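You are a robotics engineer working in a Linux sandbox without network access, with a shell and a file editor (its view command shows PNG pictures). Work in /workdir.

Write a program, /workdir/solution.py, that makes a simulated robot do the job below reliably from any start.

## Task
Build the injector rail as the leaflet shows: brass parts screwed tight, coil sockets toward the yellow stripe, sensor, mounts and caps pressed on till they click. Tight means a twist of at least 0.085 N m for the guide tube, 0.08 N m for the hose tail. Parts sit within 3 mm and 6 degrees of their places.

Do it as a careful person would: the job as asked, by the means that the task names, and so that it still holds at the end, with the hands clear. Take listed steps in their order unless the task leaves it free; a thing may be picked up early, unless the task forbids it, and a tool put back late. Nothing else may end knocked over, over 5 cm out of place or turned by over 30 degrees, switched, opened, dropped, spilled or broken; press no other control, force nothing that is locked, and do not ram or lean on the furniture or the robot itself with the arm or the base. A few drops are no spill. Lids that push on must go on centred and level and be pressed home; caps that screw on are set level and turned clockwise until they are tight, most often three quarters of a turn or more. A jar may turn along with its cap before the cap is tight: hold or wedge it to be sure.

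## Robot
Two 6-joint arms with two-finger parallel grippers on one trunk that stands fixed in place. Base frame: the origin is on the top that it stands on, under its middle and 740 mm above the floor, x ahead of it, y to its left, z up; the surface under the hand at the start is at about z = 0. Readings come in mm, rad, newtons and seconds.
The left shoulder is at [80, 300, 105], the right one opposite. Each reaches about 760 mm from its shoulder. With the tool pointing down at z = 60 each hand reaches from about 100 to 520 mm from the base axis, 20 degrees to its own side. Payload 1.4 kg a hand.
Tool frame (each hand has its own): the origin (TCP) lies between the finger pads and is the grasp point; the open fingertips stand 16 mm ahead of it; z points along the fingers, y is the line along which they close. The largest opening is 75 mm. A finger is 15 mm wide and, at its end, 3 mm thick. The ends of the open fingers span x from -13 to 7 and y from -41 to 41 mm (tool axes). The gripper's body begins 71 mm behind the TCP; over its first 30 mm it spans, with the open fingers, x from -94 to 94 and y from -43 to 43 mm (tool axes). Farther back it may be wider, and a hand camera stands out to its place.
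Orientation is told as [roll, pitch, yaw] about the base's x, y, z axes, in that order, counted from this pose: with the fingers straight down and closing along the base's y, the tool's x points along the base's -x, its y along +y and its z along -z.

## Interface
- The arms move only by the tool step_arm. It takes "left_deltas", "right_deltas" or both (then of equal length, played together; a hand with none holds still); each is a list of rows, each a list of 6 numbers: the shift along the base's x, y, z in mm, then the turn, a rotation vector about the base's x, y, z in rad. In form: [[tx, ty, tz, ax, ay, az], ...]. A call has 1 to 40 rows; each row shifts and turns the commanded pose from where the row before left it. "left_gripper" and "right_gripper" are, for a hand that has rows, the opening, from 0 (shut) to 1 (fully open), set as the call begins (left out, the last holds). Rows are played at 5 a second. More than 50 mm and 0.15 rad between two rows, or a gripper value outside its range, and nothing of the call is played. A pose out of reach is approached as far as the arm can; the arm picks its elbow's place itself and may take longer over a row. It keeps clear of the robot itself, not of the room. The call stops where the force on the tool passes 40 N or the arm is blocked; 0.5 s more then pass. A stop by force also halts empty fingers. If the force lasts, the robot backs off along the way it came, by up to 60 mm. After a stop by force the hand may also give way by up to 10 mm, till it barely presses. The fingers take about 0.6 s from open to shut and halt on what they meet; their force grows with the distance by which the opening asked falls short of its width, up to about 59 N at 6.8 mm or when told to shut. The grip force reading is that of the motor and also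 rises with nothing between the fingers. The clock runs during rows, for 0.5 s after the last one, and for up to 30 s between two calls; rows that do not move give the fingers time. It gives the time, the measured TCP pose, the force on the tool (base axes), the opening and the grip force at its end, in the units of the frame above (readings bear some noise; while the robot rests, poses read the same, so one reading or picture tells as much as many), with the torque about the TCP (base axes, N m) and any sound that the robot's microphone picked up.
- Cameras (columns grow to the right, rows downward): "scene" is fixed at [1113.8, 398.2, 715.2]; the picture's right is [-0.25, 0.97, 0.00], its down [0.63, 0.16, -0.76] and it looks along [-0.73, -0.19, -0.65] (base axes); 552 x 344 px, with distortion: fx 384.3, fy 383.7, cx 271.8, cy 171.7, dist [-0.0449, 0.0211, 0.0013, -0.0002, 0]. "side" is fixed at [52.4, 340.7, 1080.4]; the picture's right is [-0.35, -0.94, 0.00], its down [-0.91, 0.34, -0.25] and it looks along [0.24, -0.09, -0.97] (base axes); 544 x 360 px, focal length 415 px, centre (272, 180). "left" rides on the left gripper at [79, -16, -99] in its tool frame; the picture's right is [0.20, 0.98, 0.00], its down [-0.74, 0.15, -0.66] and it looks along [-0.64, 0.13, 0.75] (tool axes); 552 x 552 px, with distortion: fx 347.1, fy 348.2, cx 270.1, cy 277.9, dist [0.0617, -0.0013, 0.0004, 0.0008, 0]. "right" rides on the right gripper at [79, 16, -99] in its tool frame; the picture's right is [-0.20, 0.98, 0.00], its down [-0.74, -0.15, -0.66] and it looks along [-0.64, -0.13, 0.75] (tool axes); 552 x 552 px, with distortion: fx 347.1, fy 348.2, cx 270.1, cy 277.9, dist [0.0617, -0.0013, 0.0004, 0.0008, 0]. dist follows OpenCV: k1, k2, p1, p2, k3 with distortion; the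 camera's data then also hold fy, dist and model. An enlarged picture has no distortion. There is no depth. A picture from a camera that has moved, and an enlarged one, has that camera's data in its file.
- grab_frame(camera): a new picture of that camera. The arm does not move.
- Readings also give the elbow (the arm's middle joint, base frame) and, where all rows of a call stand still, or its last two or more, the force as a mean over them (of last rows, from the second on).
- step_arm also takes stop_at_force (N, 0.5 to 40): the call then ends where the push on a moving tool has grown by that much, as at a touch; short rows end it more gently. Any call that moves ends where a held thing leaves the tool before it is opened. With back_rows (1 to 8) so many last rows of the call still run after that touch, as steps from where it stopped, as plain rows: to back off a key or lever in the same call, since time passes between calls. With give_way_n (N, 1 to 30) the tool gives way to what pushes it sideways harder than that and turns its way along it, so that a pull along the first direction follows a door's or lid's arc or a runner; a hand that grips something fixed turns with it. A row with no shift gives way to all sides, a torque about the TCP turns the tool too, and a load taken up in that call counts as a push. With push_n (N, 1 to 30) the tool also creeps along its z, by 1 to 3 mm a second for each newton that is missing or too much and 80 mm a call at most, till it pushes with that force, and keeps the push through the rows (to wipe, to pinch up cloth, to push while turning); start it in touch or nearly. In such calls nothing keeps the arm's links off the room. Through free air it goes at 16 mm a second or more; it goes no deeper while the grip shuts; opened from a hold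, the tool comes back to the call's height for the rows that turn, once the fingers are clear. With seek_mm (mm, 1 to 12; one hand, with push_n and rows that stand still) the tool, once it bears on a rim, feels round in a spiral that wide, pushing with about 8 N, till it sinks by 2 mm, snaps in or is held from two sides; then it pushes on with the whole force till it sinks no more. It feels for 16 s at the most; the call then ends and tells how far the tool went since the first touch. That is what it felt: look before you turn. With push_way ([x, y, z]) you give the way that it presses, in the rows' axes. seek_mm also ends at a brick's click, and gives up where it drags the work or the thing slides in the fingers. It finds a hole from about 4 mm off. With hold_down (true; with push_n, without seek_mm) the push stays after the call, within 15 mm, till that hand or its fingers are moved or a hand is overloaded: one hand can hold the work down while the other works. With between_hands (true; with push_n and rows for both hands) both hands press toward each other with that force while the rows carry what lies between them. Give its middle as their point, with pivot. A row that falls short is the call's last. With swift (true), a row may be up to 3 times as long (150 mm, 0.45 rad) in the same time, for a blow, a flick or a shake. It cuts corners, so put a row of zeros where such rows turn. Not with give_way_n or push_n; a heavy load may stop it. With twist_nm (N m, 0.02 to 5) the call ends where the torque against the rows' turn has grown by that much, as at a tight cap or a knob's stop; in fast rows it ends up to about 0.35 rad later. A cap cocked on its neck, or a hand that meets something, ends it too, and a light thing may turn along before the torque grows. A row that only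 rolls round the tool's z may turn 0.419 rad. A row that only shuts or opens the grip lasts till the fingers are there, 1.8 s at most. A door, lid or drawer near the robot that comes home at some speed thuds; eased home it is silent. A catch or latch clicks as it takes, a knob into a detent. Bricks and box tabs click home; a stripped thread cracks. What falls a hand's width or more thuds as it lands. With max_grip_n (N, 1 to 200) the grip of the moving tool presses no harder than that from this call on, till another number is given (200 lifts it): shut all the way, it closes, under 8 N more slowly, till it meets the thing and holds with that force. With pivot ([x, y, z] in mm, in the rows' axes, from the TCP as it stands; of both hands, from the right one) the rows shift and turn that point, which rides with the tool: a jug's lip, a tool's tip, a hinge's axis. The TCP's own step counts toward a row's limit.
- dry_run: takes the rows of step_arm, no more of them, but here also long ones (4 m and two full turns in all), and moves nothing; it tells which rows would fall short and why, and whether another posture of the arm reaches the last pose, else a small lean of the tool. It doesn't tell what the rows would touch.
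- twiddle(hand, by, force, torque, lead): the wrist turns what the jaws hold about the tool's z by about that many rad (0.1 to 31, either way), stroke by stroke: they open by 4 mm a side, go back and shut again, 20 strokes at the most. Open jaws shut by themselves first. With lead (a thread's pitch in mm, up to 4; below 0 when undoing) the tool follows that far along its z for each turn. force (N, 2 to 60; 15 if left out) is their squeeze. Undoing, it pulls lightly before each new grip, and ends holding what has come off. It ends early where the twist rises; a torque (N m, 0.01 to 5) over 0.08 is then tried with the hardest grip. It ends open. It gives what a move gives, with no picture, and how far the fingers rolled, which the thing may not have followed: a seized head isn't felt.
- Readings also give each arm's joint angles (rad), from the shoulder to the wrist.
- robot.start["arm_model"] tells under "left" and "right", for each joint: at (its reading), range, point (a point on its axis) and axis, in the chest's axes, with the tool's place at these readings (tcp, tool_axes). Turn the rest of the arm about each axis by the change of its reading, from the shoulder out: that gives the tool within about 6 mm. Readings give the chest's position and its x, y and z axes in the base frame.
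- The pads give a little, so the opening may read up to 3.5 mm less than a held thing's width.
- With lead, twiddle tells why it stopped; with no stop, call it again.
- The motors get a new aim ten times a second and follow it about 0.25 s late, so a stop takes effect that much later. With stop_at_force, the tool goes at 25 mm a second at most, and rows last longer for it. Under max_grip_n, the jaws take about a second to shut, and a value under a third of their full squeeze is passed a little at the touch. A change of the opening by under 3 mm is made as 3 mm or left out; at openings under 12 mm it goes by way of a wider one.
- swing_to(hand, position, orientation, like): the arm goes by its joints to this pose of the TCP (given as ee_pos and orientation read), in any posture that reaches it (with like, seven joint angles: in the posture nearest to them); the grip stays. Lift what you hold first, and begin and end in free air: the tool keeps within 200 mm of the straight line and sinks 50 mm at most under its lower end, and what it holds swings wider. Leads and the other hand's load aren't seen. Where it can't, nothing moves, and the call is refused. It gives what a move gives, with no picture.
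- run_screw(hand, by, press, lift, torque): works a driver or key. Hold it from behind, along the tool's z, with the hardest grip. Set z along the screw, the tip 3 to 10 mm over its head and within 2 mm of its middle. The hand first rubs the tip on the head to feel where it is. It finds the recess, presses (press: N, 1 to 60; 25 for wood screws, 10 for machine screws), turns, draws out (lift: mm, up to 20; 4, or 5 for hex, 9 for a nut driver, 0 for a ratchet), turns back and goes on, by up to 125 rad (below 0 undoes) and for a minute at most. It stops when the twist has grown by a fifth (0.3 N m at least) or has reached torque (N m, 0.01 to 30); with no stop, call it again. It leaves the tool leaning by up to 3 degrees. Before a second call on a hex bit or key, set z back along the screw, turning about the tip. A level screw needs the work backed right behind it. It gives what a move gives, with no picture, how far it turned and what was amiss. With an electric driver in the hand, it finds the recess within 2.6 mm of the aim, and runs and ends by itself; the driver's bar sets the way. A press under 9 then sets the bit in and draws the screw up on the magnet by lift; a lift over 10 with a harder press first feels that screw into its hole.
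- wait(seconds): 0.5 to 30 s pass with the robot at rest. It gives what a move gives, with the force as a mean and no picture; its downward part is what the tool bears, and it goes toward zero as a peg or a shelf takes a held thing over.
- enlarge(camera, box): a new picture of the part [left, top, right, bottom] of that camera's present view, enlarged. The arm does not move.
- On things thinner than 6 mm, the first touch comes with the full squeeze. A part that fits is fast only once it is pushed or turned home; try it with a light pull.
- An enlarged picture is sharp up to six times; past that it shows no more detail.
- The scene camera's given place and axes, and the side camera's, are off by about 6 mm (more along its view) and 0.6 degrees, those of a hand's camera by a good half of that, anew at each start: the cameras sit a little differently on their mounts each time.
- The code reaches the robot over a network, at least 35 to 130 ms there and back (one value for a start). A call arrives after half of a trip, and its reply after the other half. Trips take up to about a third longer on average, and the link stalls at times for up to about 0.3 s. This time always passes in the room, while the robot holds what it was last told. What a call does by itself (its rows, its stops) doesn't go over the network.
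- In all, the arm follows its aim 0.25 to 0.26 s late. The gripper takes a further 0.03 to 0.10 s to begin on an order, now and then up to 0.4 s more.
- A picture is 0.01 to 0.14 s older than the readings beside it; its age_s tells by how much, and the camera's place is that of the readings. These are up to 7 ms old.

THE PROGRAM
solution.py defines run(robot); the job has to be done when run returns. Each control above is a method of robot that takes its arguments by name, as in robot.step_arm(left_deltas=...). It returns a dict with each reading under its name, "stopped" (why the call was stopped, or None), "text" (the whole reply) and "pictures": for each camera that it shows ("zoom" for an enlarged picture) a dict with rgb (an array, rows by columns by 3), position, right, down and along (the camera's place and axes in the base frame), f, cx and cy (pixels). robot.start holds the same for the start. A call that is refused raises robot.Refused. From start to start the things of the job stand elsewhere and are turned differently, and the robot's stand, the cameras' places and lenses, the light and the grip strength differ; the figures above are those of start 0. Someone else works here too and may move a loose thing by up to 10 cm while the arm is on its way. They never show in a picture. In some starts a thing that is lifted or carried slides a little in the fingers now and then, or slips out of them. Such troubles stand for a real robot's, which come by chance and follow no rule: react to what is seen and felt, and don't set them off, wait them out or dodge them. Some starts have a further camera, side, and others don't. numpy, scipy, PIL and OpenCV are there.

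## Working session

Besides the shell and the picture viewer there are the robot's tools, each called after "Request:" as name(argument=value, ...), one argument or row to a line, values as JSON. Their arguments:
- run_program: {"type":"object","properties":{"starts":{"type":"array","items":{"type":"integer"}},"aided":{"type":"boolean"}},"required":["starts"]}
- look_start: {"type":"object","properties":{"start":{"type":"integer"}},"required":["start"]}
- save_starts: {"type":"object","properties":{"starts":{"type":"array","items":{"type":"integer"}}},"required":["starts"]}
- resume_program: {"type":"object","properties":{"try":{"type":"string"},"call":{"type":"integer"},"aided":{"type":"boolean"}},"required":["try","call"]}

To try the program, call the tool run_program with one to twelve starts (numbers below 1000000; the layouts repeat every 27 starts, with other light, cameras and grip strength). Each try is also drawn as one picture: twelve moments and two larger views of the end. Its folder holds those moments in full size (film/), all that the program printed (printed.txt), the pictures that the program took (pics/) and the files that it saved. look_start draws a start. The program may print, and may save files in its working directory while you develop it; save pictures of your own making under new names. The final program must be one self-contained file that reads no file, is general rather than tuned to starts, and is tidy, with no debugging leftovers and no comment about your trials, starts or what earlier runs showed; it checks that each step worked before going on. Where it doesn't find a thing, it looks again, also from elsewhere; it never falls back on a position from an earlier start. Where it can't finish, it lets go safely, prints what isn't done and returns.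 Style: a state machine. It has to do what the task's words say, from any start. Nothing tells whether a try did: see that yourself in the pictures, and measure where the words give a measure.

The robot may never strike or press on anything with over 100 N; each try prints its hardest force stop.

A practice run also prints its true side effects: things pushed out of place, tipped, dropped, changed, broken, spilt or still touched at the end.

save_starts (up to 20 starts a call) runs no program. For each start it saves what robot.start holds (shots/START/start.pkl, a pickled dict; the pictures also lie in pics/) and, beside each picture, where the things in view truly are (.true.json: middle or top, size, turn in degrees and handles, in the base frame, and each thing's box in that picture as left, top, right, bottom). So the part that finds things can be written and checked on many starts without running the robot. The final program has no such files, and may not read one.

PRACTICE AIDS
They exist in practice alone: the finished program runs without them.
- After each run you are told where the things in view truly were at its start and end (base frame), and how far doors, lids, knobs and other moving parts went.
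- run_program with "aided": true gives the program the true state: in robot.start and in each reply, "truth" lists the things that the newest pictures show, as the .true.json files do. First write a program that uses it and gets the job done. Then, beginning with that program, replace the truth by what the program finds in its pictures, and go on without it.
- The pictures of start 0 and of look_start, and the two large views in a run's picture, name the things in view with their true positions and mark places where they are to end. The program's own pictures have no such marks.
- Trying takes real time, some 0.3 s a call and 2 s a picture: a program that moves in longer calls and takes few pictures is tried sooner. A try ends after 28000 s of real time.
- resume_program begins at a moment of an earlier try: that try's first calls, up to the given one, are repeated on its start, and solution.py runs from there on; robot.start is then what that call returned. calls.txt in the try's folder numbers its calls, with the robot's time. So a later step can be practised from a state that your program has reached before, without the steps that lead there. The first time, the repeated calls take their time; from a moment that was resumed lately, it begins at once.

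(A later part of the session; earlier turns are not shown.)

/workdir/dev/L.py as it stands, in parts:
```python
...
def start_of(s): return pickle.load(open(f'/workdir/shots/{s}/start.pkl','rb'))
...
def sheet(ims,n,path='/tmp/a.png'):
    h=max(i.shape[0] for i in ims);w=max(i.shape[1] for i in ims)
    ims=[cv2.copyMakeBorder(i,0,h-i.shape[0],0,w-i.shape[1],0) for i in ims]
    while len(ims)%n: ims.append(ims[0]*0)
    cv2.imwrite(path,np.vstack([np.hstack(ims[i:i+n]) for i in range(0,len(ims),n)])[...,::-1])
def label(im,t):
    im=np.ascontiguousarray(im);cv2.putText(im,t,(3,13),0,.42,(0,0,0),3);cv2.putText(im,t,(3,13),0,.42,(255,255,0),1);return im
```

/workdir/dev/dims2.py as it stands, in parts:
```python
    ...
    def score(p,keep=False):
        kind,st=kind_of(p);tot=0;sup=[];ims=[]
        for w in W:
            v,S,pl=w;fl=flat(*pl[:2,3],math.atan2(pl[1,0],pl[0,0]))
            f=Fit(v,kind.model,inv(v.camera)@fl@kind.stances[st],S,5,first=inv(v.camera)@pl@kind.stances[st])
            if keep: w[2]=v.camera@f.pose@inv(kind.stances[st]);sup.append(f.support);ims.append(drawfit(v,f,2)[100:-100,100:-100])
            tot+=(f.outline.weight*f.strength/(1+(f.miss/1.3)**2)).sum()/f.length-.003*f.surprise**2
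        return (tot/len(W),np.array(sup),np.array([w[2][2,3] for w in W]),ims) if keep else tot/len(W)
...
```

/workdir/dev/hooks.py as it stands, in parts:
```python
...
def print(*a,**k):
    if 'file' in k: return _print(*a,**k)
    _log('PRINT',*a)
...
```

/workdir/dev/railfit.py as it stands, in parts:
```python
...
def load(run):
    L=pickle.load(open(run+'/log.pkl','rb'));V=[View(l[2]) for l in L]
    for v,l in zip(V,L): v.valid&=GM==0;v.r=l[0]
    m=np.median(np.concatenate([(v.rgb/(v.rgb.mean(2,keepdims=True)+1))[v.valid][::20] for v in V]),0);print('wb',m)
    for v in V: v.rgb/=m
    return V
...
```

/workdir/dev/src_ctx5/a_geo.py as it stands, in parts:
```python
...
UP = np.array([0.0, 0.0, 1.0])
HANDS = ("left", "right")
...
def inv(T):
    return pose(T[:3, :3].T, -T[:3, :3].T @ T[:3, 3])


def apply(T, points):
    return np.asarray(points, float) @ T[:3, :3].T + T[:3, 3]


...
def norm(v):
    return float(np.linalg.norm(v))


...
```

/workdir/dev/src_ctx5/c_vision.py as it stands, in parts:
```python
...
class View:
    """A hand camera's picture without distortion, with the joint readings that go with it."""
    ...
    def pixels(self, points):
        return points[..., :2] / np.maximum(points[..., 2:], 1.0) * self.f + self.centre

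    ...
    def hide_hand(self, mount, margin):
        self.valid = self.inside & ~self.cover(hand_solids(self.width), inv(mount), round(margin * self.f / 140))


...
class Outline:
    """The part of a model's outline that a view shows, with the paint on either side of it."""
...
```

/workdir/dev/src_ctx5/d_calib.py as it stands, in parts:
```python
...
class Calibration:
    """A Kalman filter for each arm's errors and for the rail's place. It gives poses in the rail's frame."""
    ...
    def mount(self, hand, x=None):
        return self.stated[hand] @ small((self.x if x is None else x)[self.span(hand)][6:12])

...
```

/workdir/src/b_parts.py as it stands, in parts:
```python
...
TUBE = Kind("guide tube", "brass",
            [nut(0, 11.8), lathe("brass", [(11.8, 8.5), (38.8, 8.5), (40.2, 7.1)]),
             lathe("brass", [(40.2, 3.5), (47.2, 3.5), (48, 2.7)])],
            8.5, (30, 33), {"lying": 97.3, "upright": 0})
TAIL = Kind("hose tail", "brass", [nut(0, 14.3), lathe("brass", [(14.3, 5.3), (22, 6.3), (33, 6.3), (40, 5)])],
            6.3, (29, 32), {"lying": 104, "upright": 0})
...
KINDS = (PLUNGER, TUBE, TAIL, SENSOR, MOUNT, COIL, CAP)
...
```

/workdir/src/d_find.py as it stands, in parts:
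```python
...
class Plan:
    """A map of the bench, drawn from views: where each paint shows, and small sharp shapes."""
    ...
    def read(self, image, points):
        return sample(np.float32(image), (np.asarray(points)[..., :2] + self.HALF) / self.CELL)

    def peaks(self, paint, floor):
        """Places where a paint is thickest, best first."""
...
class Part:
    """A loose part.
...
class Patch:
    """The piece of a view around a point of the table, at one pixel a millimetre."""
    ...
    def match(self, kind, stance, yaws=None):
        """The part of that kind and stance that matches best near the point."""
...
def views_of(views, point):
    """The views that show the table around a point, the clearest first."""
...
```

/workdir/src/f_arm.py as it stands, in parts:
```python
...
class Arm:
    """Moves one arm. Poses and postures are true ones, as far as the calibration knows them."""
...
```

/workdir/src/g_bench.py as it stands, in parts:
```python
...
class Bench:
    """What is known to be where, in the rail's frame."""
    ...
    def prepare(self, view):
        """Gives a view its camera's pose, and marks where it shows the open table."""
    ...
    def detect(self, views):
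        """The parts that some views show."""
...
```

Request:
run_program(
  starts=[0,1,5,6,7,8,9,10,11,12,13,14],
  aided=true,
)

```text
start 0: the program ran to its end; ended at 1987 s after 1081 calls; force stops 0; side effects: none; picture: runs/019_start0/film.png
truly, at the start (base frame, mm): plunger middle [505.0, 112.0, 13.0], turned -59.0 degrees; injector coil middle [173.0, 92.0, 14.0], turned 153.0 degrees; plunger middle [476.0, -133.0, 13.0], turned -12.0 degrees; injector coil middle [428.0, 80.0, 14.0], turned 104.0 degrees; plunger middle [406.0, 149.0, 13.0], turned 46.0 degrees; injector coil middle [379.0, 378.0, 14.0], turned 15.0 degrees; plunger middle [80.0, -22.0, 13.0], turned -127.0 degrees; injector coil middle [444.0, 235.0, 14.0], turned -154.0 degrees; guide tube middle [351.0, 483.0, 10.0], turned -8.0 degrees; coil cap middle [352.0, -183.0, 8.0], turned -120.0 degrees; guide tube middle [266.0, 465.0, 10.0], turned -32.0 degrees; coil cap middle [445.0, 134.0, 8.0], turned -98.0 degrees; guide tube middle [653.0, 457.0, 10.0], turned 97.0 degrees; coil cap middle [415.0, -12.0, 8.0], turned 142.0 degrees; guide tube middle [211.0, 366.0, 10.0], turned -71.0 degrees; coil cap middle [470.0, 6.0, 8.0], turned 173.0 degrees
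truly, at the end (base frame, mm): plunger middle [322.0, 118.0, 51.0], turned 177.0 degrees; injector coil middle [319.0, 161.0, 64.0], turned -94.0 degrees; plunger middle [325.0, 161.0, 51.0], turned 35.0 degrees; injector coil middle [428.0, 80.0, 14.0], turned 104.0 degrees; injector coil middle [313.0, 77.0, 64.0], turned -94.0 degrees; plunger middle [328.0, 202.0, 51.0], turned -77.0 degrees; injector coil middle [316.0, 119.0, 64.0], turned -94.0 degrees; guide tube middle [351.0, 483.0, 10.0], turned -8.0 degrees; coil cap middle [352.0, -183.0, 8.0], turned -120.0 degrees; guide tube middle [319.0, 77.0, 62.0], turned 87.0 degrees; coil cap middle [319.0, 77.0, 86.0], turned -146.0 degrees; guide tube middle [325.0, 161.0, 62.0], turned 36.0 degrees; coil cap middle [325.0, 161.0, 86.0], turned 60.0 degrees; guide tube middle [322.0, 119.0, 62.0], turned -94.0 degrees; coil cap middle [322.0, 119.0, 86.0], turned -47.0 degrees; hose tail middle [331.0, 243.0, 58.0], turned 89.0 degrees
t 1986 #######.##.####.###. effort 253 cpu 199

start 1: the program ran to its end; ended at 2376 s after 1317 calls; force stops 0; side effects: none; picture: runs/019_start1/film.png
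truly, at the start (base frame, mm): plunger middle [459.0, -10.0, 13.0], turned 83.0 degrees; injector coil middle [261.0, 387.0, 14.0], turned -173.0 degrees; plunger middle [427.0, -61.0, 13.0], turned 145.0 degrees; injector coil middle [443.0, 379.0, 14.0], turned 165.0 degrees; plunger middle [183.0, 239.0, 13.0], turned 2.0 degrees; injector coil middle [521.0, 487.0, 14.0], turned -61.0 degrees; plunger middle [170.0, -39.0, 13.0], turned 123.0 degrees; injector coil middle [410.0, 600.0, 14.0], turned 116.0 degrees; guide tube middle [434.0, 323.0, 10.0], turned -85.0 degrees; coil cap middle [488.0, 366.0, 8.0], turned -161.0 degrees; guide tube middle [232.0, 489.0, 10.0], turned -28.0 degrees; coil cap middle [619.0, 84.0, 8.0], turned -147.0 degrees; guide tube middle [540.0, 611.0, 10.0], turned 98.0 degrees; coil cap middle [474.0, 167.0, 8.0], turned 88.0 degrees; guide tube middle [204.0, 685.0, 10.0], turned 85.0 degrees; coil cap middle [521.0, 219.0, 8.0], turned -68.0 degrees
truly, at the end (base frame, mm): injector coil middle [379.0, 368.0, 64.0], turned -96.0 degrees; injector coil middle [375.0, 326.0, 64.0], turned -96.0 degrees; plunger middle [376.0, 284.0, 51.0], turned -12.0 degrees; injector coil middle [521.0, 487.0, 14.0], turned -61.0 degrees; injector coil middle [410.0, 600.0, 14.0], turned 116.0 degrees; guide tube middle [390.0, 409.0, 62.0], turned -136.0 degrees; coil cap middle [385.0, 367.0, 86.0], turned 99.0 degrees; guide tube middle [377.0, 284.0, 62.0], turned 94.0 degrees; coil cap middle [619.0, 84.0, 8.0], turned -147.0 degrees; guide tube middle [385.0, 367.0, 62.0], turned -156.0 degrees; coil cap middle [381.0, 325.0, 86.0], turned 97.0 degrees; guide tube middle [381.0, 325.0, 62.0], turned 124.0 degrees; coil cap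 middle [521.0, 219.0, 8.0], turned -68.0 degrees; hose tail middle [154.0, 7.0, 10.0], turned -115.0 degrees; temperature sensor middle [372.0, 243.0, 59.0], turned -116.0 degrees; rubber mount middle [354.0, 454.0, 39.0], turned -153.0 degrees
t 2375 ###########..##..##. effort 265 cpu 214

start 5: the program ran to its end; ended at 1738 s after 1029 calls; force stops 0; side effects: none; picture: runs/019_start5/film.png
truly, at the start (base frame, mm): plunger middle [142.0, 526.0, 13.0], turned -116.0 degrees; injector coil middle [395.0, 691.0, 14.0], turned 116.0 degrees; plunger middle [497.0, 433.0, 13.0], turned 126.0 degrees; injector coil middle [277.0, 679.0, 14.0], turned -146.0 degrees; plunger middle [406.0, 82.0, 13.0], turned 76.0 degrees; injector coil middle [307.0, 773.0, 14.0], turned -97.0 degrees; plunger middle [456.0, 302.0, 13.0], turned -43.0 degrees; injector coil middle [474.0, 818.0, 14.0], turned -144.0 degrees; guide tube middle [136.0, 581.0, 10.0], turned -123.0 degrees; coil cap middle [447.0, 145.0, 8.0], turned 171.0 degrees; guide tube middle [27.0, 649.0, 10.0], turned 162.0 degrees; coil cap middle [429.0, 209.0, 8.0], turned 131.0 degrees; guide tube middle [547.0, 675.0, 10.0], turned 8.0 degrees; coil cap middle [500.0, 379.0, 8.0], turned 56.0 degrees; guide tube middle [376.0, 560.0, 10.0], turned -126.0 degrees; coil cap middle [160.0, 169.0, 8.0], turned 159.0 degrees
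truly, at the end (base frame, mm): injector coil middle [323.0, 369.0, 64.0], turned -86.0 degrees; plunger middle [324.0, 453.0, 51.0], turned 37.0 degrees; injector coil middle [320.0, 411.0, 64.0], turned -86.0 degrees; plunger middle [321.0, 495.0, 51.0], turned 67.0 degrees; injector coil middle [307.0, 773.0, 14.0], turned -97.0 degrees; injector coil middle [474.0, 818.0, 14.0], turned -144.0 degrees; guide tube middle [136.0, 522.0, 10.0], turned 32.0 degrees; coil cap middle [329.0, 369.0, 86.0], turned 141.0 degrees; guide tube middle [327.0, 411.0, 62.0], turned -126.0 degrees; coil cap middle [327.0, 411.0, 86.0], turned 154.0 degrees; guide tube middle [329.0, 369.0, 62.0], turned -167.0 degrees; coil cap middle [500.0, 379.0, 8.0], turned 56.0 degrees; guide tube middle [376.0, 560.0, 10.0], turned -126.0 degrees; coil cap middle [160.0, 169.0, 8.0], turned 159.0 degrees; hose tail middle [186.0, -118.0, 10.0], turned 20.0 degrees; temperature sensor middle [332.0, 328.0, 59.0], turned -87.0 degrees
t 1737 ######..###.##..##.. effort 248 cpu 227

start 6: the program ran to its end; ended at 1721 s after 1059 calls; force stops 0; side effects: none; picture: runs/019_start6/film.png
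truly, at the start (base frame, mm): plunger middle [515.0, -82.0, 13.0], turned -106.0 degrees; injector coil middle [229.0, 228.0, 14.0], turned -175.0 degrees; plunger middle [541.0, 148.0, 13.0], turned 31.0 degrees; injector coil middle [510.0, 334.0, 14.0], turned 72.0 degrees; plunger middle [389.0, 29.0, 13.0], turned -19.0 degrees; injector coil middle [452.0, 203.0, 14.0], turned -30.0 degrees; plunger middle [533.0, 68.0, 13.0], turned -161.0 degrees; injector coil middle [427.0, 546.0, 14.0], turned -113.0 degrees; guide tube middle [394.0, 619.0, 10.0], turned 64.0 degrees; coil cap middle [177.0, 97.0, 8.0], turned 177.0 degrees; guide tube middle [635.0, 578.0, 10.0], turned -89.0 degrees; coil cap middle [390.0, -35.0, 8.0], turned -37.0 degrees; guide tube middle [236.0, 343.0, 10.0], turned -139.0 degrees; coil cap middle [254.0, 154.0, 8.0], turned -117.0 degrees; guide tube middle [414.0, 450.0, 10.0], turned 152.0 degrees; coil cap middle [457.0, -131.0, 8.0], turned 82.0 degrees
truly, at the end (base frame, mm): plunger middle [377.0, 247.0, 51.0], turned -44.0 degrees; injector coil middle [229.0, 228.0, 14.0], turned -175.0 degrees; plunger middle [376.0, 205.0, 51.0], turned 155.0 degrees; injector coil middle [369.0, 163.0, 64.0], turned -92.0 degrees; plunger middle [379.0, 289.0, 51.0], turned -60.0 degrees; injector coil middle [371.0, 247.0, 64.0], turned -92.0 degrees; plunger middle [375.0, 163.0, 51.0], turned 178.0 degrees; injector coil middle [370.0, 205.0, 64.0], turned -92.0 degrees; guide tube middle [394.0, 619.0, 10.0], turned 64.0 degrees; coil cap middle [376.0, 205.0, 86.0], turned 158.0 degrees; guide tube middle [376.0, 205.0, 62.0], turned -151.0 degrees; coil cap middle [390.0, -35.0, 8.0], turned -37.0 degrees; guide tube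 middle [375.0, 163.0, 62.0], turned 78.0 degrees; coil cap middle [375.0, 163.0, 86.0], turned 173.0 degrees; guide tube middle [377.0, 247.0, 62.0], turned 128.0 degrees; coil cap middle [377.0, 247.0, 86.0], turned 119.0 degrees
t 1721 #######.#######.###. effort 215 cpu 151

start 7: the program ran to its end; ended at 1996 s after 1155 calls; force stops 0; side effects: none; picture: runs/019_start7/film.png
truly, at the start (base frame, mm): plunger middle [512.0, -155.0, 13.0], turned -26.0 degrees; injector coil middle [483.0, 362.0, 14.0], turned -97.0 degrees; plunger middle [447.0, 182.0, 13.0], turned 136.0 degrees; injector coil middle [400.0, 375.0, 14.0], turned 57.0 degrees; plunger middle [384.0, -154.0, 13.0], turned 131.0 degrees; injector coil middle [400.0, 599.0, 14.0], turned -63.0 degrees; plunger middle [142.0, -177.0, 13.0], turned -37.0 degrees; injector coil middle [377.0, 464.0, 14.0], turned -122.0 degrees; guide tube middle [132.0, 418.0, 10.0], turned -163.0 degrees; coil cap middle [504.0, 120.0, 8.0], turned 57.0 degrees; guide tube middle [275.0, 167.0, 10.0], turned 54.0 degrees; coil cap middle [244.0, 86.0, 8.0], turned 144.0 degrees; guide tube middle [445.0, 265.0, 10.0], turned -100.0 degrees; coil cap middle [401.0, -102.0, 8.0], turned -8.0 degrees; guide tube middle [558.0, 480.0, 10.0], turned 63.0 degrees; coil cap middle [204.0, 17.0, 8.0], turned -149.0 degrees
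truly, at the end (base frame, mm): injector coil middle [347.0, 178.0, 64.0], turned -94.0 degrees; injector coil middle [340.0, 94.0, 64.0], turned -94.0 degrees; injector coil middle [344.0, 136.0, 64.0], turned -95.0 degrees; injector coil middle [350.0, 220.0, 64.0], turned -94.0 degrees; guide tube middle [347.0, 94.0, 62.0], turned 43.0 degrees; coil cap middle [347.0, 94.0, 86.0], turned -64.0 degrees; guide tube middle [350.0, 136.0, 62.0], turned -135.0 degrees; coil cap middle [353.0, 178.0, 86.0], turned -79.0 degrees; guide tube middle [353.0, 178.0, 62.0], turned -155.0 degrees; coil cap middle [350.0, 136.0, 86.0], turned -31.0 degrees; guide tube middle [356.0, 220.0, 62.0], turned -175.0 degrees; coil cap middle [356.0, 220.0, 86.0], turned -160.0 degrees; hose tail middle [360.0, 261.0, 58.0], turned -4.0 degrees; temperature sensor middle [67.0, -1.0, 9.0], turned 138.0 degrees; rubber mount middle [320.0, 264.0, 39.0], turned 122.0 degrees; rubber mount middle [303.0, 56.0, 39.0], turned 102.0 degrees
t 1996 ##########.######### effort 245 cpu 142

start 8: the program ran to its end; ended at 2089 s after 1206 calls; force stops 0; side effects: none; picture: runs/019_start8/film.png
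truly, at the start (base frame, mm): plunger middle [157.0, -138.0, 13.0], turned 130.0 degrees; injector coil middle [504.0, 648.0, 14.0], turned 129.0 degrees; plunger middle [225.0, 55.0, 13.0], turned -131.0 degrees; injector coil middle [237.0, 500.0, 14.0], turned -139.0 degrees; plunger middle [366.0, -155.0, 13.0], turned 3.0 degrees; injector coil middle [504.0, 516.0, 14.0], turned -161.0 degrees; plunger middle [419.0, 110.0, 13.0], turned 58.0 degrees; injector coil middle [479.0, 361.0, 14.0], turned 21.0 degrees; guide tube middle [466.0, 231.0, 10.0], turned 160.0 degrees; coil cap middle [393.0, -61.0, 8.0], turned -153.0 degrees; guide tube middle [195.0, 260.0, 10.0], turned 100.0 degrees; coil cap middle [340.0, -218.0, 8.0], turned 72.0 degrees; guide tube middle [185.0, 594.0, 10.0], turned -133.0 degrees; coil cap middle [358.0, 14.0, 8.0], turned -62.0 degrees; guide tube middle [393.0, 202.0, 10.0], turned 102.0 degrees; coil cap middle [445.0, 31.0, 8.0], turned 18.0 degrees
truly, at the end (base frame, mm): injector coil middle [329.0, 144.0, 64.0], turned -89.0 degrees; injector coil middle [327.0, 228.0, 64.0], turned -89.0 degrees; injector coil middle [328.0, 186.0, 64.0], turned -89.0 degrees; injector coil middle [365.0, 441.0, 14.0], turned 104.0 degrees; guide tube middle [333.0, 228.0, 62.0], turned 11.0 degrees; coil cap middle [335.0, 144.0, 86.0], turned 117.0 degrees; guide tube middle [335.0, 144.0, 62.0], turned -109.0 degrees; coil cap middle [340.0, -218.0, 8.0], turned 72.0 degrees; guide tube middle [334.0, 186.0, 62.0], turned 151.0 degrees; coil cap middle [333.0, 228.0, 86.0], turned -119.0 degrees; guide tube middle [333.0, 270.0, 62.0], turned -179.0 degrees; coil cap middle [334.0, 186.0, 86.0], turned -75.0 degrees;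 hose tail middle [519.0, 137.0, 10.0], turned -94.0 degrees; temperature sensor middle [336.0, 103.0, 59.0], turned -174.0 degrees; rubber mount middle [292.0, 310.0, 39.0], turned -101.0 degrees; rubber mount middle [296.0, 102.0, 39.0], turned 74.0 degrees
t 2088 ###########.###.###. effort 265 cpu 199

start 9: the program ran to its end; ended at 1541 s after 913 calls; force stops 0; side effects: none; picture: runs/019_start9/film.png
truly, at the start (base frame, mm): plunger middle [397.0, 49.0, 13.0], turned -3.0 degrees; injector coil middle [500.0, 301.0, 14.0], turned 133.0 degrees; plunger middle [119.0, 92.0, 13.0], turned -109.0 degrees; injector coil middle [289.0, 692.0, 14.0], turned -80.0 degrees; plunger middle [392.0, 256.0, 13.0], turned -90.0 degrees; injector coil middle [421.0, 825.0, 14.0], turned 152.0 degrees; plunger middle [72.0, 131.0, 13.0], turned -27.0 degrees; injector coil middle [413.0, 395.0, 14.0], turned 21.0 degrees; guide tube middle [523.0, 504.0, 10.0], turned 80.0 degrees; coil cap middle [207.0, 459.0, 8.0], turned 55.0 degrees; guide tube middle [447.0, 576.0, 10.0], turned 51.0 degrees; coil cap middle [406.0, 300.0, 8.0], turned -161.0 degrees; guide tube middle [192.0, 522.0, 10.0], turned -164.0 degrees; coil cap middle [509.0, 231.0, 8.0], turned -179.0 degrees; guide tube middle [361.0, 714.0, 10.0], turned 174.0 degrees; coil cap middle [216.0, 18.0, 8.0], turned -136.0 degrees
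truly, at the end (base frame, mm): plunger middle [330.0, 479.0, 51.0], turned -43.0 degrees; injector coil middle [317.0, 353.0, 64.0], turned -93.0 degrees; injector coil middle [320.0, 395.0, 64.0], turned -92.0 degrees; plunger middle [327.0, 436.0, 51.0], turned -56.0 degrees; injector coil middle [421.0, 825.0, 14.0], turned 152.0 degrees; injector coil middle [413.0, 395.0, 14.0], turned 21.0 degrees; guide tube middle [523.0, 504.0, 10.0], turned 80.0 degrees; coil cap middle [323.0, 353.0, 86.0], turned 73.0 degrees; guide tube middle [447.0, 576.0, 10.0], turned 51.0 degrees; coil cap middle [325.0, 395.0, 86.0], turned -143.0 degrees; guide tube middle [323.0, 353.0, 62.0], turned 107.0 degrees; coil cap middle [509.0, 231.0, 8.0], turned -179.0 degrees; guide tube middle [325.0, 395.0, 62.0], turned 117.0 degrees; coil cap middle [216.0, 18.0, 8.0], turned -136.0 degrees; hose tail middle [332.0, 520.0, 58.0], turned -113.0 degrees; temperature sensor middle [321.0, 312.0, 59.0], turned -123.0 degrees
t 1540 ######..######..##.. effort 205 cpu 188

start 10: the program ran to its end; ended at 1767 s after 1062 calls; force stops 0; side effects: none; picture: runs/019_start10/film.png
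truly, at the start (base frame, mm): plunger middle [205.0, 233.0, 13.0], turned 69.0 degrees; injector coil middle [323.0, 530.0, 14.0], turned -49.0 degrees; plunger middle [260.0, 448.0, 13.0], turned 29.0 degrees; injector coil middle [506.0, 679.0, 14.0], turned -18.0 degrees; plunger middle [543.0, 95.0, 13.0], turned -31.0 degrees; injector coil middle [473.0, 334.0, 14.0], turned -82.0 degrees; plunger middle [214.0, 339.0, 13.0], turned 63.0 degrees; injector coil middle [431.0, 558.0, 14.0], turned 101.0 degrees; guide tube middle [406.0, 654.0, 10.0], turned 115.0 degrees; coil cap middle [452.0, -31.0, 8.0], turned 135.0 degrees; guide tube middle [98.0, 507.0, 10.0], turned -108.0 degrees; coil cap middle [440.0, 421.0, 8.0], turned 176.0 degrees; guide tube middle [214.0, 579.0, 10.0], turned -149.0 degrees; coil cap middle [502.0, 180.0, 8.0], turned -23.0 degrees; guide tube middle [161.0, 414.0, 10.0], turned 80.0 degrees; coil cap middle [444.0, 55.0, 8.0], turned 137.0 degrees
truly, at the end (base frame, mm): injector coil middle [325.0, 531.0, 14.0], turned -50.0 degrees; plunger middle [327.0, 429.0, 51.0], turned 55.0 degrees; injector coil middle [319.0, 387.0, 64.0], turned -93.0 degrees; injector coil middle [316.0, 345.0, 64.0], turned -94.0 degrees; injector coil middle [313.0, 303.0, 64.0], turned -93.0 degrees; guide tube middle [320.0, 303.0, 62.0], turned -104.0 degrees; coil cap middle [322.0, 345.0, 86.0], turned 153.0 degrees; guide tube middle [322.0, 345.0, 62.0], turned 127.0 degrees; coil cap middle [320.0, 303.0, 86.0], turned 117.0 degrees; guide tube middle [325.0, 387.0, 62.0], turned -163.0 degrees; coil cap middle [502.0, 180.0, 8.0], turned -23.0 degrees; guide tube middle [161.0, 414.0, 10.0], turned 80.0 degrees; coil cap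 middle [325.0, 387.0, 86.0], turned -174.0 degrees; hose tail middle [330.0, 470.0, 58.0], turned -134.0 degrees; temperature sensor middle [317.0, 262.0, 59.0], turned -124.0 degrees; rubber mount middle [277.0, 265.0, 39.0], turned -118.0 degrees
t 1767 #######.#######.###. effort 215 cpu 154

start 11: the program ran to its end; ended at 1778 s after 1038 calls; force stops 0; side effects: none; picture: runs/019_start11/film.png
truly, at the start (base frame, mm): plunger middle [527.0, -144.0, 13.0], turned 135.0 degrees; injector coil middle [521.0, 365.0, 14.0], turned -131.0 degrees; plunger middle [208.0, 171.0, 13.0], turned -29.0 degrees; injector coil middle [374.0, 592.0, 14.0], turned 105.0 degrees; plunger middle [423.0, 196.0, 13.0], turned 125.0 degrees; injector coil middle [498.0, 272.0, 14.0], turned -68.0 degrees; plunger middle [417.0, 102.0, 13.0], turned 56.0 degrees; injector coil middle [427.0, 330.0, 14.0], turned -157.0 degrees; guide tube middle [234.0, 478.0, 10.0], turned 99.0 degrees; coil cap middle [448.0, 151.0, 8.0], turned -158.0 degrees; guide tube middle [643.0, 592.0, 10.0], turned -178.0 degrees; coil cap middle [422.0, -79.0, 8.0], turned -76.0 degrees; guide tube middle [436.0, 455.0, 10.0], turned 83.0 degrees; coil cap middle [516.0, 219.0, 8.0], turned 161.0 degrees; guide tube middle [192.0, 275.0, 10.0], turned 30.0 degrees; coil cap middle [115.0, 184.0, 8.0], turned 155.0 degrees
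truly, at the end (base frame, mm): plunger middle [344.0, 357.0, 51.0], turned 157.0 degrees; injector coil middle [335.0, 230.0, 64.0], turned -91.0 degrees; injector coil middle [338.0, 357.0, 64.0], turned -92.0 degrees; injector coil middle [337.0, 315.0, 64.0], turned -91.0 degrees; injector coil middle [336.0, 273.0, 64.0], turned -92.0 degrees; guide tube middle [342.0, 272.0, 62.0], turned 179.0 degrees; coil cap middle [343.0, 314.0, 86.0], turned -157.0 degrees; guide tube middle [344.0, 356.0, 62.0], turned 48.0 degrees; coil cap middle [344.0, 356.0, 86.0], turned -62.0 degrees; guide tube middle [343.0, 314.0, 62.0], turned -171.0 degrees; coil cap middle [341.0, 230.0, 86.0], turned 55.0 degrees; guide tube middle [341.0, 230.0, 62.0], turned 109.0 degrees; coil cap middle [342.0, 272.0, 86.0], turned 154.0 degrees; hose tail middle [506.0, 35.0, 10.0], turned 110.0 degrees; temperature sensor middle [339.0, 189.0, 59.0], turned -129.0 degrees; rubber mount middle [300.0, 190.0, 39.0], turned -176.0 degrees
t 1777 ###########.######## effort 234 cpu 143

start 12: the program ran to its end; ended at 1772 s after 1037 calls; force stops 0; side effects: none; picture: runs/019_start12/film.png
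truly, at the start (base frame, mm): plunger middle [419.0, 107.0, 13.0], turned 45.0 degrees; injector coil middle [355.0, 704.0, 14.0], turned -8.0 degrees; plunger middle [198.0, 22.0, 13.0], turned 96.0 degrees; injector coil middle [493.0, 470.0, 14.0], turned 130.0 degrees; plunger middle [237.0, 114.0, 13.0], turned -67.0 degrees; injector coil middle [451.0, 367.0, 14.0], turned 169.0 degrees; plunger middle [499.0, 248.0, 13.0], turned 48.0 degrees; injector coil middle [258.0, 704.0, 14.0], turned -32.0 degrees; guide tube middle [485.0, 738.0, 10.0], turned -163.0 degrees; coil cap middle [354.0, 104.0, 8.0], turned -101.0 degrees; guide tube middle [265.0, 388.0, 10.0], turned -111.0 degrees; coil cap middle [216.0, 257.0, 8.0], turned -38.0 degrees; guide tube middle [222.0, 336.0, 10.0], turned 12.0 degrees; coil cap middle [454.0, 256.0, 8.0], turned 57.0 degrees; guide tube middle [506.0, 633.0, 10.0], turned -66.0 degrees; coil cap middle [361.0, -32.0, 8.0], turned 18.0 degrees
truly, at the end (base frame, mm): injector coil middle [341.0, 314.0, 64.0], turned -91.0 degrees; injector coil middle [342.0, 356.0, 64.0], turned -91.0 degrees; injector coil middle [343.0, 440.0, 64.0], turned -90.0 degrees; injector coil middle [342.0, 397.0, 64.0], turned -92.0 degrees; guide tube middle [348.0, 355.0, 62.0], turned 89.0 degrees; coil cap middle [348.0, 397.0, 86.0], turned -80.0 degrees; guide tube middle [348.0, 397.0, 62.0], turned 89.0 degrees; coil cap middle [347.0, 313.0, 86.0], turned -36.0 degrees; guide tube middle [347.0, 313.0, 62.0], turned 99.0 degrees; coil cap middle [348.0, 355.0, 86.0], turned -23.0 degrees; guide tube middle [349.0, 439.0, 62.0], turned 149.0 degrees; coil cap middle [349.0, 439.0, 86.0], turned 118.0 degrees; hose tail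 middle [350.0, 480.0, 58.0], turned -73.0 degrees; temperature sensor middle [346.0, 272.0, 59.0], turned -121.0 degrees; rubber mount middle [306.0, 273.0, 39.0], turned 140.0 degrees; rubber mount middle [310.0, 481.0, 39.0], turned -117.0 degrees
t 1772 #################### effort 203 cpu 102

start 13: the program ran to its end; ended at 1486 s after 880 calls; force stops 0; side effects: none; picture: runs/019_start13/film.png
truly, at the start (base frame, mm): plunger middle [418.0, 449.0, 13.0], turned -104.0 degrees; injector coil middle [277.0, 640.0, 14.0], turned 170.0 degrees; plunger middle [251.0, 347.0, 13.0], turned -55.0 degrees; injector coil middle [480.0, 572.0, 14.0], turned -140.0 degrees; plunger middle [406.0, 239.0, 13.0], turned 109.0 degrees; injector coil middle [113.0, 508.0, 14.0], turned -99.0 degrees; plunger middle [418.0, 348.0, 13.0], turned -16.0 degrees; injector coil middle [529.0, 489.0, 14.0], turned -53.0 degrees; guide tube middle [126.0, 587.0, 10.0], turned 114.0 degrees; coil cap middle [453.0, 471.0, 8.0], turned 104.0 degrees; guide tube middle [571.0, 800.0, 10.0], turned 32.0 degrees; coil cap middle [202.0, 56.0, 8.0], turned 41.0 degrees; guide tube middle [394.0, 704.0, 10.0], turned -119.0 degrees; coil cap middle [542.0, 431.0, 8.0], turned 77.0 degrees; guide tube middle [221.0, 724.0, 10.0], turned 163.0 degrees; coil cap middle [469.0, 126.0, 8.0], turned -180.0 degrees
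truly, at the end (base frame, mm): plunger middle [340.0, 492.0, 51.0], turned -136.0 degrees; injector coil middle [277.0, 640.0, 14.0], turned 170.0 degrees; injector coil middle [480.0, 572.0, 14.0], turned -140.0 degrees; plunger middle [345.0, 409.0, 51.0], turned 130.0 degrees; injector coil middle [342.0, 366.0, 64.0], turned -87.0 degrees; plunger middle [343.0, 450.0, 51.0], turned 8.0 degrees; injector coil middle [529.0, 489.0, 14.0], turned -53.0 degrees; guide tube middle [126.0, 587.0, 10.0], turned 114.0 degrees; coil cap middle [453.0, 471.0, 8.0], turned 104.0 degrees; guide tube middle [571.0, 800.0, 10.0], turned 32.0 degrees; coil cap middle [348.0, 366.0, 86.0], turned 49.0 degrees; guide tube middle [348.0, 366.0, 62.0], turned -117.0 degrees; coil cap middle [542.0, 431.0, 8.0], turned 77.0 degrees; guide tube middle [221.0, 724.0, 10.0], turned 163.0 degrees; coil cap middle [469.0, 126.0, 8.0], turned -180.0 degrees; hose tail middle [338.0, 533.0, 58.0], turned -21.0 degrees
t 1485 #####...#####...#... effort 212 cpu 207

start 14: the program ran to its end; ended at 1818 s after 1062 calls; force stops 0; side effects: none; picture: runs/019_start14/film.png
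truly, at the start (base frame, mm): plunger middle [488.0, 69.0, 13.0], turned 120.0 degrees; injector coil middle [167.0, 358.0, 14.0], turned -150.0 degrees; plunger middle [417.0, 9.0, 13.0], turned -115.0 degrees; injector coil middle [504.0, 552.0, 14.0], turned 123.0 degrees; plunger middle [329.0, 127.0, 13.0], turned -104.0 degrees; injector coil middle [408.0, 392.0, 14.0], turned -21.0 degrees; plunger middle [214.0, 237.0, 13.0], turned -72.0 degrees; injector coil middle [423.0, 483.0, 14.0], turned 121.0 degrees; guide tube middle [144.0, 434.0, 10.0], turned -116.0 degrees; coil cap middle [186.0, 130.0, 8.0], turned 179.0 degrees; guide tube middle [313.0, 581.0, 10.0], turned -152.0 degrees; coil cap middle [141.0, 59.0, 8.0], turned -21.0 degrees; guide tube middle [432.0, 248.0, 10.0], turned 7.0 degrees; coil cap middle [296.0, -108.0, 8.0], turned -91.0 degrees; guide tube middle [482.0, 687.0, 10.0], turned -59.0 degrees; coil cap middle [373.0, -71.0, 8.0], turned -129.0 degrees
truly, at the end (base frame, mm): injector coil middle [325.0, 383.0, 64.0], turned -93.0 degrees; injector coil middle [319.0, 299.0, 64.0], turned -93.0 degrees; injector coil middle [322.0, 341.0, 64.0], turned -94.0 degrees; injector coil middle [317.0, 257.0, 64.0], turned -93.0 degrees; guide tube middle [328.0, 340.0, 62.0], turned 106.0 degrees; coil cap middle [331.0, 382.0, 86.0], turned -162.0 degrees; guide tube middle [322.0, 257.0, 62.0], turned 96.0 degrees; coil cap middle [322.0, 257.0, 86.0], turned -19.0 degrees; guide tube middle [325.0, 298.0, 62.0], turned -124.0 degrees; coil cap middle [325.0, 298.0, 86.0], turned -134.0 degrees; guide tube middle [331.0, 382.0, 62.0], turned 95.0 degrees; coil cap middle [328.0, 340.0, 86.0], turned -172.0 degrees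; hose tail middle [372.0, 79.0, 10.0], turned -63.0 degrees; temperature sensor middle [356.0, 4.0, 9.0], turned -15.0 degrees; rubber mount middle [294.0, 426.0, 39.0], turned 102.0 degrees; rubber mount middle [280.0, 218.0, 39.0], turned -110.0 degrees
t 1817 ##########..######## effort 271 cpu 178
```

```bash
cd /workdir; for s in 0 1 5 6 7 8 9 10 11 12 13 14; do echo "== $s"; grep PRINT runs/019_start$s/log.txt | grep -v "Not done" | sed 's/PRINT Trouble://' | awk '{t=$1; $1=""; if($0==p){n++}else{if(p!="")printf "%s%s x%d |",t0,p,n; p=$0;n=1;t0=int(t)}} END{printf "%s%s x%d\n",t0,p,n}' | cut -c1-700; done
```

```text
== 0
678 a pose is out of reach x1 |700 the guide tube is not in the fingers x1 |1191 too many attempts at the guide tube x1 |1315 a pose is out of reach x1 |1482 no room over the sensor x4 |1490 too many attempts at the sensor x1
== 1
897 the guide tube is not in the fingers x1 |1621 too many attempts at the hose tail x1 |1986 too many attempts at the coil x2
== 5
866 too many attempts at the guide tube x2 |1337 the arm was stopped: stopped in row 5 (left hand): the held thing left the tool; the commanded pose is now the measured one x1 |1379 the arm was stopped: stopped in row 4 (left hand): the held thing left the tool; the commanded pose is now the measured one x1 |1526 too many attempts at the hose tail x1 |1556 the hand didn't get to the coil x1
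== 6
1017 too many attempts at the guide tube x1 |1259 the hand didn't get to the hose tail x1
== 7
237 the arm was stopped: stopped in row 4 (left hand): the held thing left the tool; the commanded pose is now the measured one x1 |1225 the hand didn't get to the sensor x1 |1253 the sensor is not in the fingers x1 |1273 the hand didn't get to the sensor x1 |1431 too many attempts at the sensor x1
== 8
871 the guide tube is not in the fingers x1 |1537 too many attempts at the hose tail x1 |1941 too many attempts at the coil x1
== 9
786 too many attempts at the guide tube x2
== 10
219 the arm was stopped: stopped in row 6 (left hand): the held thing left the tool; the commanded pose is now the measured one x1 |1083 too many attempts at the guide tube x1 |1545 the arm was stopped: stopped in row 4 (left hand): the held thing left the tool; the commanded pose is now the measured one x2
== 11
813 a pose is out of reach x1 |814 no clear way for the arm x1 |1417 too many attempts at the hose tail x1
== 12
207 the arm was stopped: stopped in row 4 (left hand): the held thing left the tool; the commanded pose is now the measured one x2
== 13
584 too many attempts at the guide tube x3
== 14
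196 the hand didn't get to the guide tube x1 |615 a pose is out of reach x1 |1387 too many attempts at the sensor x1 |1414 row 1 steps farther than a row can; nothing moved x6 |1428 too many attempts at the hose tail x1 |1430 row 1 steps farther than a row can; nothing moved x1
```

```bash
cd /workdir && cat > dev/lg.sh <<'E'
#!/bin/bash
# lg.sh RUN S T0 T1 [filter-out regex]
awk -v a=$3 -v b=$4 '$1+0>=a && $1+0<=b' runs/$1_start$2/log.txt | grep -Ev "${5:-settle|look ok|slide off}" | tr -s ' ' | cut -c1-${W:-190}
E
chmod +x dev/lg.sh; dev/lg.sh 019 13 430 600 | head -70
```

```text
 434.7 parts hos/l(179,-412)82 hos/l(-197,161)69 mou/l(160,-362)81 sen/l(-101,-153)76 cap/u(-156,-367)86 plu/u(-82,-497)38 plu/u(146,-59)34 plu/u(-82,-487)35 hos/l(-92,301)77 coi/u(-431,234)
 434.7 FIND #265 guide tube -21
 434.7 SEARCH #265 
 461.7 parts hos/l(179,-413)83 mou/l(160,-363)81 cap/u(-155,-368)80 plu/u(-82,-498)41 hos/l(-197,161)69 sen/l(-101,-153)76 plu/u(146,-59)34 plu/u(-82,-487)35 hos/l(-92,301)77 coi/u(-431,234)
 488.7 parts hos/l(188,-410)80 mou/l(169,-358)82 cap/u(-152,-365)84 plu/u(-83,-488)36 plu/u(-82,-498)41 hos/l(-197,161)69 sen/l(-101,-153)76 plu/u(146,-59)34 hos/l(-92,301)77 coi/u(-431,234)
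 488.7 FIND #294 guide tube -21
 488.7 SEARCH #294 
 510.1 parts hos/l(190,-408)82 mou/l(171,-356)82 cap/u(-151,-365)84 plu/u(-82,-487)35 plu/u(-82,-498)41 hos/l(-197,161)69 sen/l(-101,-153)76 plu/u(146,-59)34 hos/l(-92,301)77 coi/u(-431,234)
 540.2 parts hos/l(178,-411)83 mou/l(160,-360)80 cap/u(-157,-367)77 plu/u(-83,-494)40 plu/u(-65,-497)30 hos/l(-197,161)69 sen/l(-101,-153)76 plu/u(146,-59)34 hos/l(-92,301)77 coi/u(-431,234)
 540.2 FIND #323 guide tube -21
 540.2 SEARCH #323 
 557.5 parts hos/l(179,-413)83 mou/l(161,-363)80 cap/u(-155,-368)80 plu/u(-82,-495)39 plu/u(-261,-213)30 plu/u(-65,-497)30 hos/l(-197,161)69 sen/l(-101,-153)76 plu/u(146,-59)34 hos/l(-92,301
 584.4 parts hos/l(189,-410)82 mou/l(170,-358)83 cap/u(-152,-365)84 plu/u(-83,-488)37 plu/u(-261,-213)30 plu/u(-65,-497)30 hos/l(-197,161)69 sen/l(-101,-153)76 plu/u(146,-59)34 hos/l(-92,301
 584.4 FIND #352 guide tube -21
 584.4 SEARCH #352 
 584.4 PRINT Trouble: too many attempts at the guide tube
 584.4 RECOVER #352 
 592.8 GET_BEARINGS #353 
 592.8 FIND #353 guide tube 21
 592.8 SEARCH #353 
```

```bash
cd /workdir && cat > dev/D.py <<'E'
exec(open('/workdir/dev/L.py').read())
class R: pass
def load_dump(f):
    d=pickle.load(open(f,'rb'));r=R();r.start=start_of(0);cal=Calibration(r.start);cal.stated=d['stated'];cal.x,cal.P=d['x'],d['P']
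    arms=[Arm(r,h,cal) for h in HANDS];B=Bench(cal,arms);B.leaflet=d['leaflet']
    for s,(f_,seen) in zip(B.slots,d['slots']): s.filled,s.seen=f_,seen
    B.parts=[Part(KINDS[p[0]],*p[1:]) for p in d['parts']];V=[]
    for pic,hand,q,w,tab in d['views']:
        v=View({**pic,'rgb':cv2.imdecode(pic['rgb'],1)},hand,q,w,tab);v.hide_hand(cal.mount(hand),4);V.append(B.prepare(v))
    return B,V,d
def crop(v,p,half=45,size=180):
    pl=apply(inv(v.camera),p);c=v.pixels(pl);h=half*v.f/pl[2];k=size/2/h
    im=cv2.warpAffine(np.clip(v.rgb,0,255).astype('u1'),np.float32([[k,0,-(c[0]-h)*k],[0,k,-(c[1]-h)*k]]),(size,size),flags=cv2.INTER_CUBIC)
    return im,lambda P:(v.pixels(apply(inv(v.camera),P))-c+h)*k
def drawpart(v,im,to,part,col=(0,255,0)):
    o=Outline(v,part.kind.model,inv(v.camera)@part.pose)
    for u in to(apply(part.pose,o.points)): cv2.circle(im,tuple(np.int32(u+.5)),0,col,-1)
E
ls runs/019_start13/d_*update* | head -30 | xargs -n1 basename | tr '\n' ' '; grep -n parts runs/019_start13/log.txt | head -2 | cut -c1-900; dev/lg.sh 019 13 250 435 'settle|look ok|slide off|#|stroke|held|foot' | head -40
```

```text
d_0061_update17.pkl d_0072_update1.pkl d_0098_update1.pkl d_0121_update1.pkl d_0143_update1.pkl d_0172_update1.pkl d_0365_update1.pkl d_0369_update1.pkl d_0387_update8.pkl d_0434_update15.pkl d_0461_update6.pkl d_0488_update8.pkl d_0510_update8.pkl d_0540_update6.pkl d_0557_update6.pkl d_0584_update8.pkl d_0607_update8.pkl d_0638_update6.pkl d_0656_update6.pkl d_0683_update8.pkl d_0705_update8.pkl d_0737_update6.pkl d_0755_update6.pkl d_0783_update8.pkl d_0806_update8.pkl d_0837_update6.pkl d_0855_update6.pkl d_0883_update8.pkl d_0905_update8.pkl d_0937_update6.pkl 12:  61.7   parts gui/l(259,352)90 gui/l(76,270)88 gui/l(-197,169)78 hos/l(188,-411)79 gui/l(-96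,301)77 mou/l(151,-44)83 mou/l(168,-359)81 sen/l(-98,-153)79 coi/u(156,128)73 coi/u(-210,90)71 coi/u(203,48)65 coi/u(-47,207)62 cap/u(116,-311)85 cap/u(-153,-367)84 cap/u(207,-12)78 cap/u(121,33)74 plu/u(-85,-489)36 plu/u(-87,-76)61 plu/u(82,12)61 plu/u(77,-86)50 plu/u(60,-194)51
207: 387.3   parts hos/l(188,-410)81 mou/l(169,-358)83 cap/u(-151,-365)84 plu/u(-82,-487)35 hos/l(-92,301)77 coi/u(-431,234)45 plu/u(-192,185)34 plu/l(-128,527)30 plu/l(16,408)38 coi/u(-503,208)40 coi/u(-211,89)66 cap/u(-528,248)46 plu/u(-522,269)31 hos/l(243,355)47 coi/u(-46,208)78 plu/l(200,408)30 mou/l(151,-43)86 coi/u(157,127)68 cap/u(205,-10)85 cap/u(120,34)81 cap/u(190,27)47 plu/l(179,153)37 cap/u(115,-309)77 sen/l(-98,-153)79
 354.6 seated guide tube p[-0. -0.2 -0.4] ax[ 0.7 -0.1 57.3] yaw 5.9 sup 0.78 len 54 plunger z[38.0, 64.0] yaw-44.0 tilt0 guide tube z[38.0, 86.0] yaw-110.0 tilt0
 360.1 seated guide tube p[ 0.1 -0.3 -0.6] ax[ 0.7 -0.1 57.3] yaw -0.5 sup 0.85 len 51 plunger z[38.0, 64.0] yaw-44.0 tilt0 guide tube z[38.0, 86.0] yaw-117.0 tilt0
 362.1 seated guide tube p[ 0.1 -0.4 -0.3] ax[-0.3 0.1 57.3] yaw 0.1 sup 0.98 len 63 plunger z[38.0, 64.0] yaw-44.0 tilt0 guide tube z[38.0, 86.0] yaw-117.0 tilt0
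 365.6 look no rail
 369.5 look no rail
 387.3 parts hos/l(188,-410)81 mou/l(169,-358)83 cap/u(-151,-365)84 plu/u(-82,-487)35 hos/l(-92,301)77 coi/u(-431,234)45 plu/u(-192,185)34 plu/l(-128,527)30 plu/l(16,408)38 coi/u(-503,208)40
 434.7 parts hos/l(179,-412)82 hos/l(-197,161)69 mou/l(160,-362)81 sen/l(-101,-153)76 cap/u(-156,-367)86 plu/u(-82,-497)38 plu/u(146,-59)34 plu/u(-82,-487)35 hos/l(-92,301)77 coi/u(-431,234)
```

```bash
cd /workdir && cat > /tmp/t.py <<'E'
exec(open('/workdir/dev/D.py').read())
ims=[]
for f,pts in (('0061_update17',[(-197,169),(-96,301)]),('0365_update1',[(-197,169),(-96,301)]),('0369_update1',[(-197,169),(-96,301)]),('0387_update8',[(-197,169),(-96,301)])):
    B,V,d=load_dump(f'runs/019_start13/d_{f}.pkl')
    for p in pts:
        p=np.array([*p,0.]);vs=views_of(V,p)
        if not vs: print(f,p,'no view');continue
        v=vs[0];im,to=crop(v,p+10*UP,size=240);P=Patch(v,p,12)
        r=[P.match(k,'lying') for k in (TUBE,TAIL)];drawpart(v,im,to,r[0]);ims.append(label(im,f))
        print(f,p,[(x.score.__round__(2),x.centre.round()) for x in r],[pk for pk in Plan(V).peaks('brass',.1) if norm(pk-p[:2])<40])
    if '369' in f or '365' in f: ims.append(cv2.resize(np.clip(V[0].rgb*(.6+.4*V[0].open[...,None]),0,255).astype('u1'),(240,240)))
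sheet(ims,5)
E
python3 /tmp/t.py
```

```text
0061_update17 [-197.  169.    0.] [(0.83, array([-197.,  169.,   10.])), (0.81, array([-196.,  165.,   10.]))] [array([-194.,  160.])]
0061_update17 [-96. 301.   0.] [(0.72, array([-97., 302.,  10.])), (0.61, array([-93., 302.,  10.]))] [array([-94., 300.])]
0365_update1 [-197.  169.    0.] [(0.86, array([-198.,  169.,   10.])), (0.78, array([-196.,  165.,   10.]))] [array([-194.,  158.])]
0365_update1 [-96. 301.   0.] [(0.84, array([-97., 300.,  10.])), (0.71, array([-93., 299.,  10.]))] [array([-90., 298.])]
0369_update1 [-197.  169.    0.] no view
0369_update1 [-96. 301.   0.] [(0.83, array([-94., 300.,  10.])), (0.73, array([-90., 301.,  10.]))] [array([-84., 298.])]
0387_update8 [-197.  169.    0.] [(0.79, array([-200.,  170.,   10.])), (0.72, array([-196.,  166.,   10.]))] [array([-196.,  160.])]
0387_update8 [-96. 301.   0.] [(0.72, array([-96., 301.,  10.])), (0.6, array([-93., 301.,  10.]))] [array([-94., 300.])]
```

```bash
cd /workdir && cat > /tmp/t.py <<'E'
exec(open('/workdir/dev/D.py').read())
def show(P): return ' '.join('%s/%s(%d,%d)%d@%d'%(p.kind.name[:3],p.stance[0],*p.centre[:2],p.score*100,p.seen_from) for p in P if p.kind.paint=='brass')
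for f in ('0172_update1','0365_update1','0369_update1','0387_update8'):
    B,V,d=load_dump(f'runs/019_start13/d_{f}.pkl')
    print(f,show(B.parts));print('   offline',show(B.detect(V)))
E
python3 /tmp/t.py;  dev/lg.sh 019 13 160 215 'settle|look ok|slide off|stroke|foot' | head -40
```

```text
0172_update1 gui/l(-96,300)80@285 gui/l(74,271)83@228 hos/l(243,355)47@315 hos/l(186,-407)78@375 gui/l(-197,169)78@312
   offline gui/l(-96,300)80@287 gui/l(74,271)83@228 hos/l(243,355)47@315
0365_update1 gui/l(-96,299)81@309 hos/l(-197,167)79@215 hos/l(243,355)47@315 hos/l(186,-407)78@375
   offline gui/l(-96,299)81@309 hos/l(-197,167)79@215
0369_update1 hos/l(-92,301)77@216 hos/l(243,355)47@315 hos/l(186,-407)78@375
   offline hos/l(-92,301)77@216
0387_update8 hos/l(188,-410)81@491 hos/l(-92,301)77@216 hos/l(243,355)47@315
   offline gui/l(258,354)90@596 hos/l(188,-410)81@491 gui/l(-199,170)78@411 gui/l(-96,301)81@440
 160.8 #120 step_arm {'push_n': 3} F [1.8 1.7 3.8] M [ 3. 13. -2.] w 10.5 tcp [343.6 493.8 73.2] | 
 162.8 #121 step_arm {'push_n': 3} F [1.2 1.6 3.9] M [ 1. 1. -3.] w 10.5 tcp [343.6 493.9 67. ] | 
 162.8 LET_GO #121 
 166.6 CHECK #124 plunger 63
 166.6 seated plunger NONE sup 0.44 len 22 plunger z[38.0, 64.0] yaw-136.0 tilt0
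 168.3 seated plunger p[ 0.4 -0. 2. ] ax[ 1.6 0.4 57.3] yaw -0.2 sup 0.48 len 21 plunger z[38.0, 64.0] yaw-136.0 tilt0
 168.3 FIND #127 guide tube -63
 172.3 look no rail
 172.3 PLAN #129 
 172.3 plan guide tube lying [ 74.7 271.5 10.3] score 0.84 left cost 20.7 tilt -54 open 40 -> ('upright', array([ 80., -220., 24.]))
 172.3 PICK #129 
 177.4 loose guide tube lying sup 0.86 d[ 2.2 -1.2 -0.8] z-0.8 dyaw -2
 184.6 held ['0.81', '0.87'] w16.1 was p[-23.3 0. 28.6] ax[ 46.1 -0. -34. ] now p[-22.4 -0.1 28.5] ax[ 45.7 0.6 -34.6]
 184.6 AIM #139 
 184.6 amend cost 4.1 tilt -53 -> ('upright', array([ 80., -220., 24.]))
 184.6 SET_DOWN #139 
 191.2 held ['0.53', '0.74'] w16.1 was p[-22.4 -0.1 28.5] ax[ 45.7 0.6 -34.6] now p[-18.2 0.2 26.9] ax[ 42.8 -1.1 -38.1]
 191.2 AIM #141 
 191.2 amend cost 4.2 tilt -48 -> ('upright', array([ 80., -220., 24.]))
 191.2 SET_DOWN #141 
 192.5 held ['0.74', '0.75'] w16.1 was p[-18.2 0.2 26.9] ax[ 42.8 -1.1 -38.1] now p[-18.1 0.2 26.8] ax[ 42.8 -1.2 -38.1]
 200.3 PLAN #150 
 200.3 plan guide tube upright [ 80. -220. 24.] score 1.00 left cost 2.3 tilt -0 open 35 -> slot
 200.3 PICK #150 
 205.9 loose guide tube upright sup 0.94 d[2.2 0.3 0. ] z0.0 dyaw 20
 211.4 held ['0.99', '1.00'] w15.8 was p[ 0. 0. 39.8] ax[ -0.1 -0. -57.3] now p[-0.2 0.1 38.8] ax[ 0.6 -0.2 -57.3]
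 211.4 AIM #158 
 211.4 amend cost 2.5 tilt -1 -> slot
 211.4 ALIGN #158 
 214.8 held ['1.00', '1.00'] w15.8 was p[-0.2 0.1 38.8] ax[ 0.6 -0.2 -57.3] now p[-0.3 0.2 39. ] ax[ 0.7 -0.3 -57.3]
```

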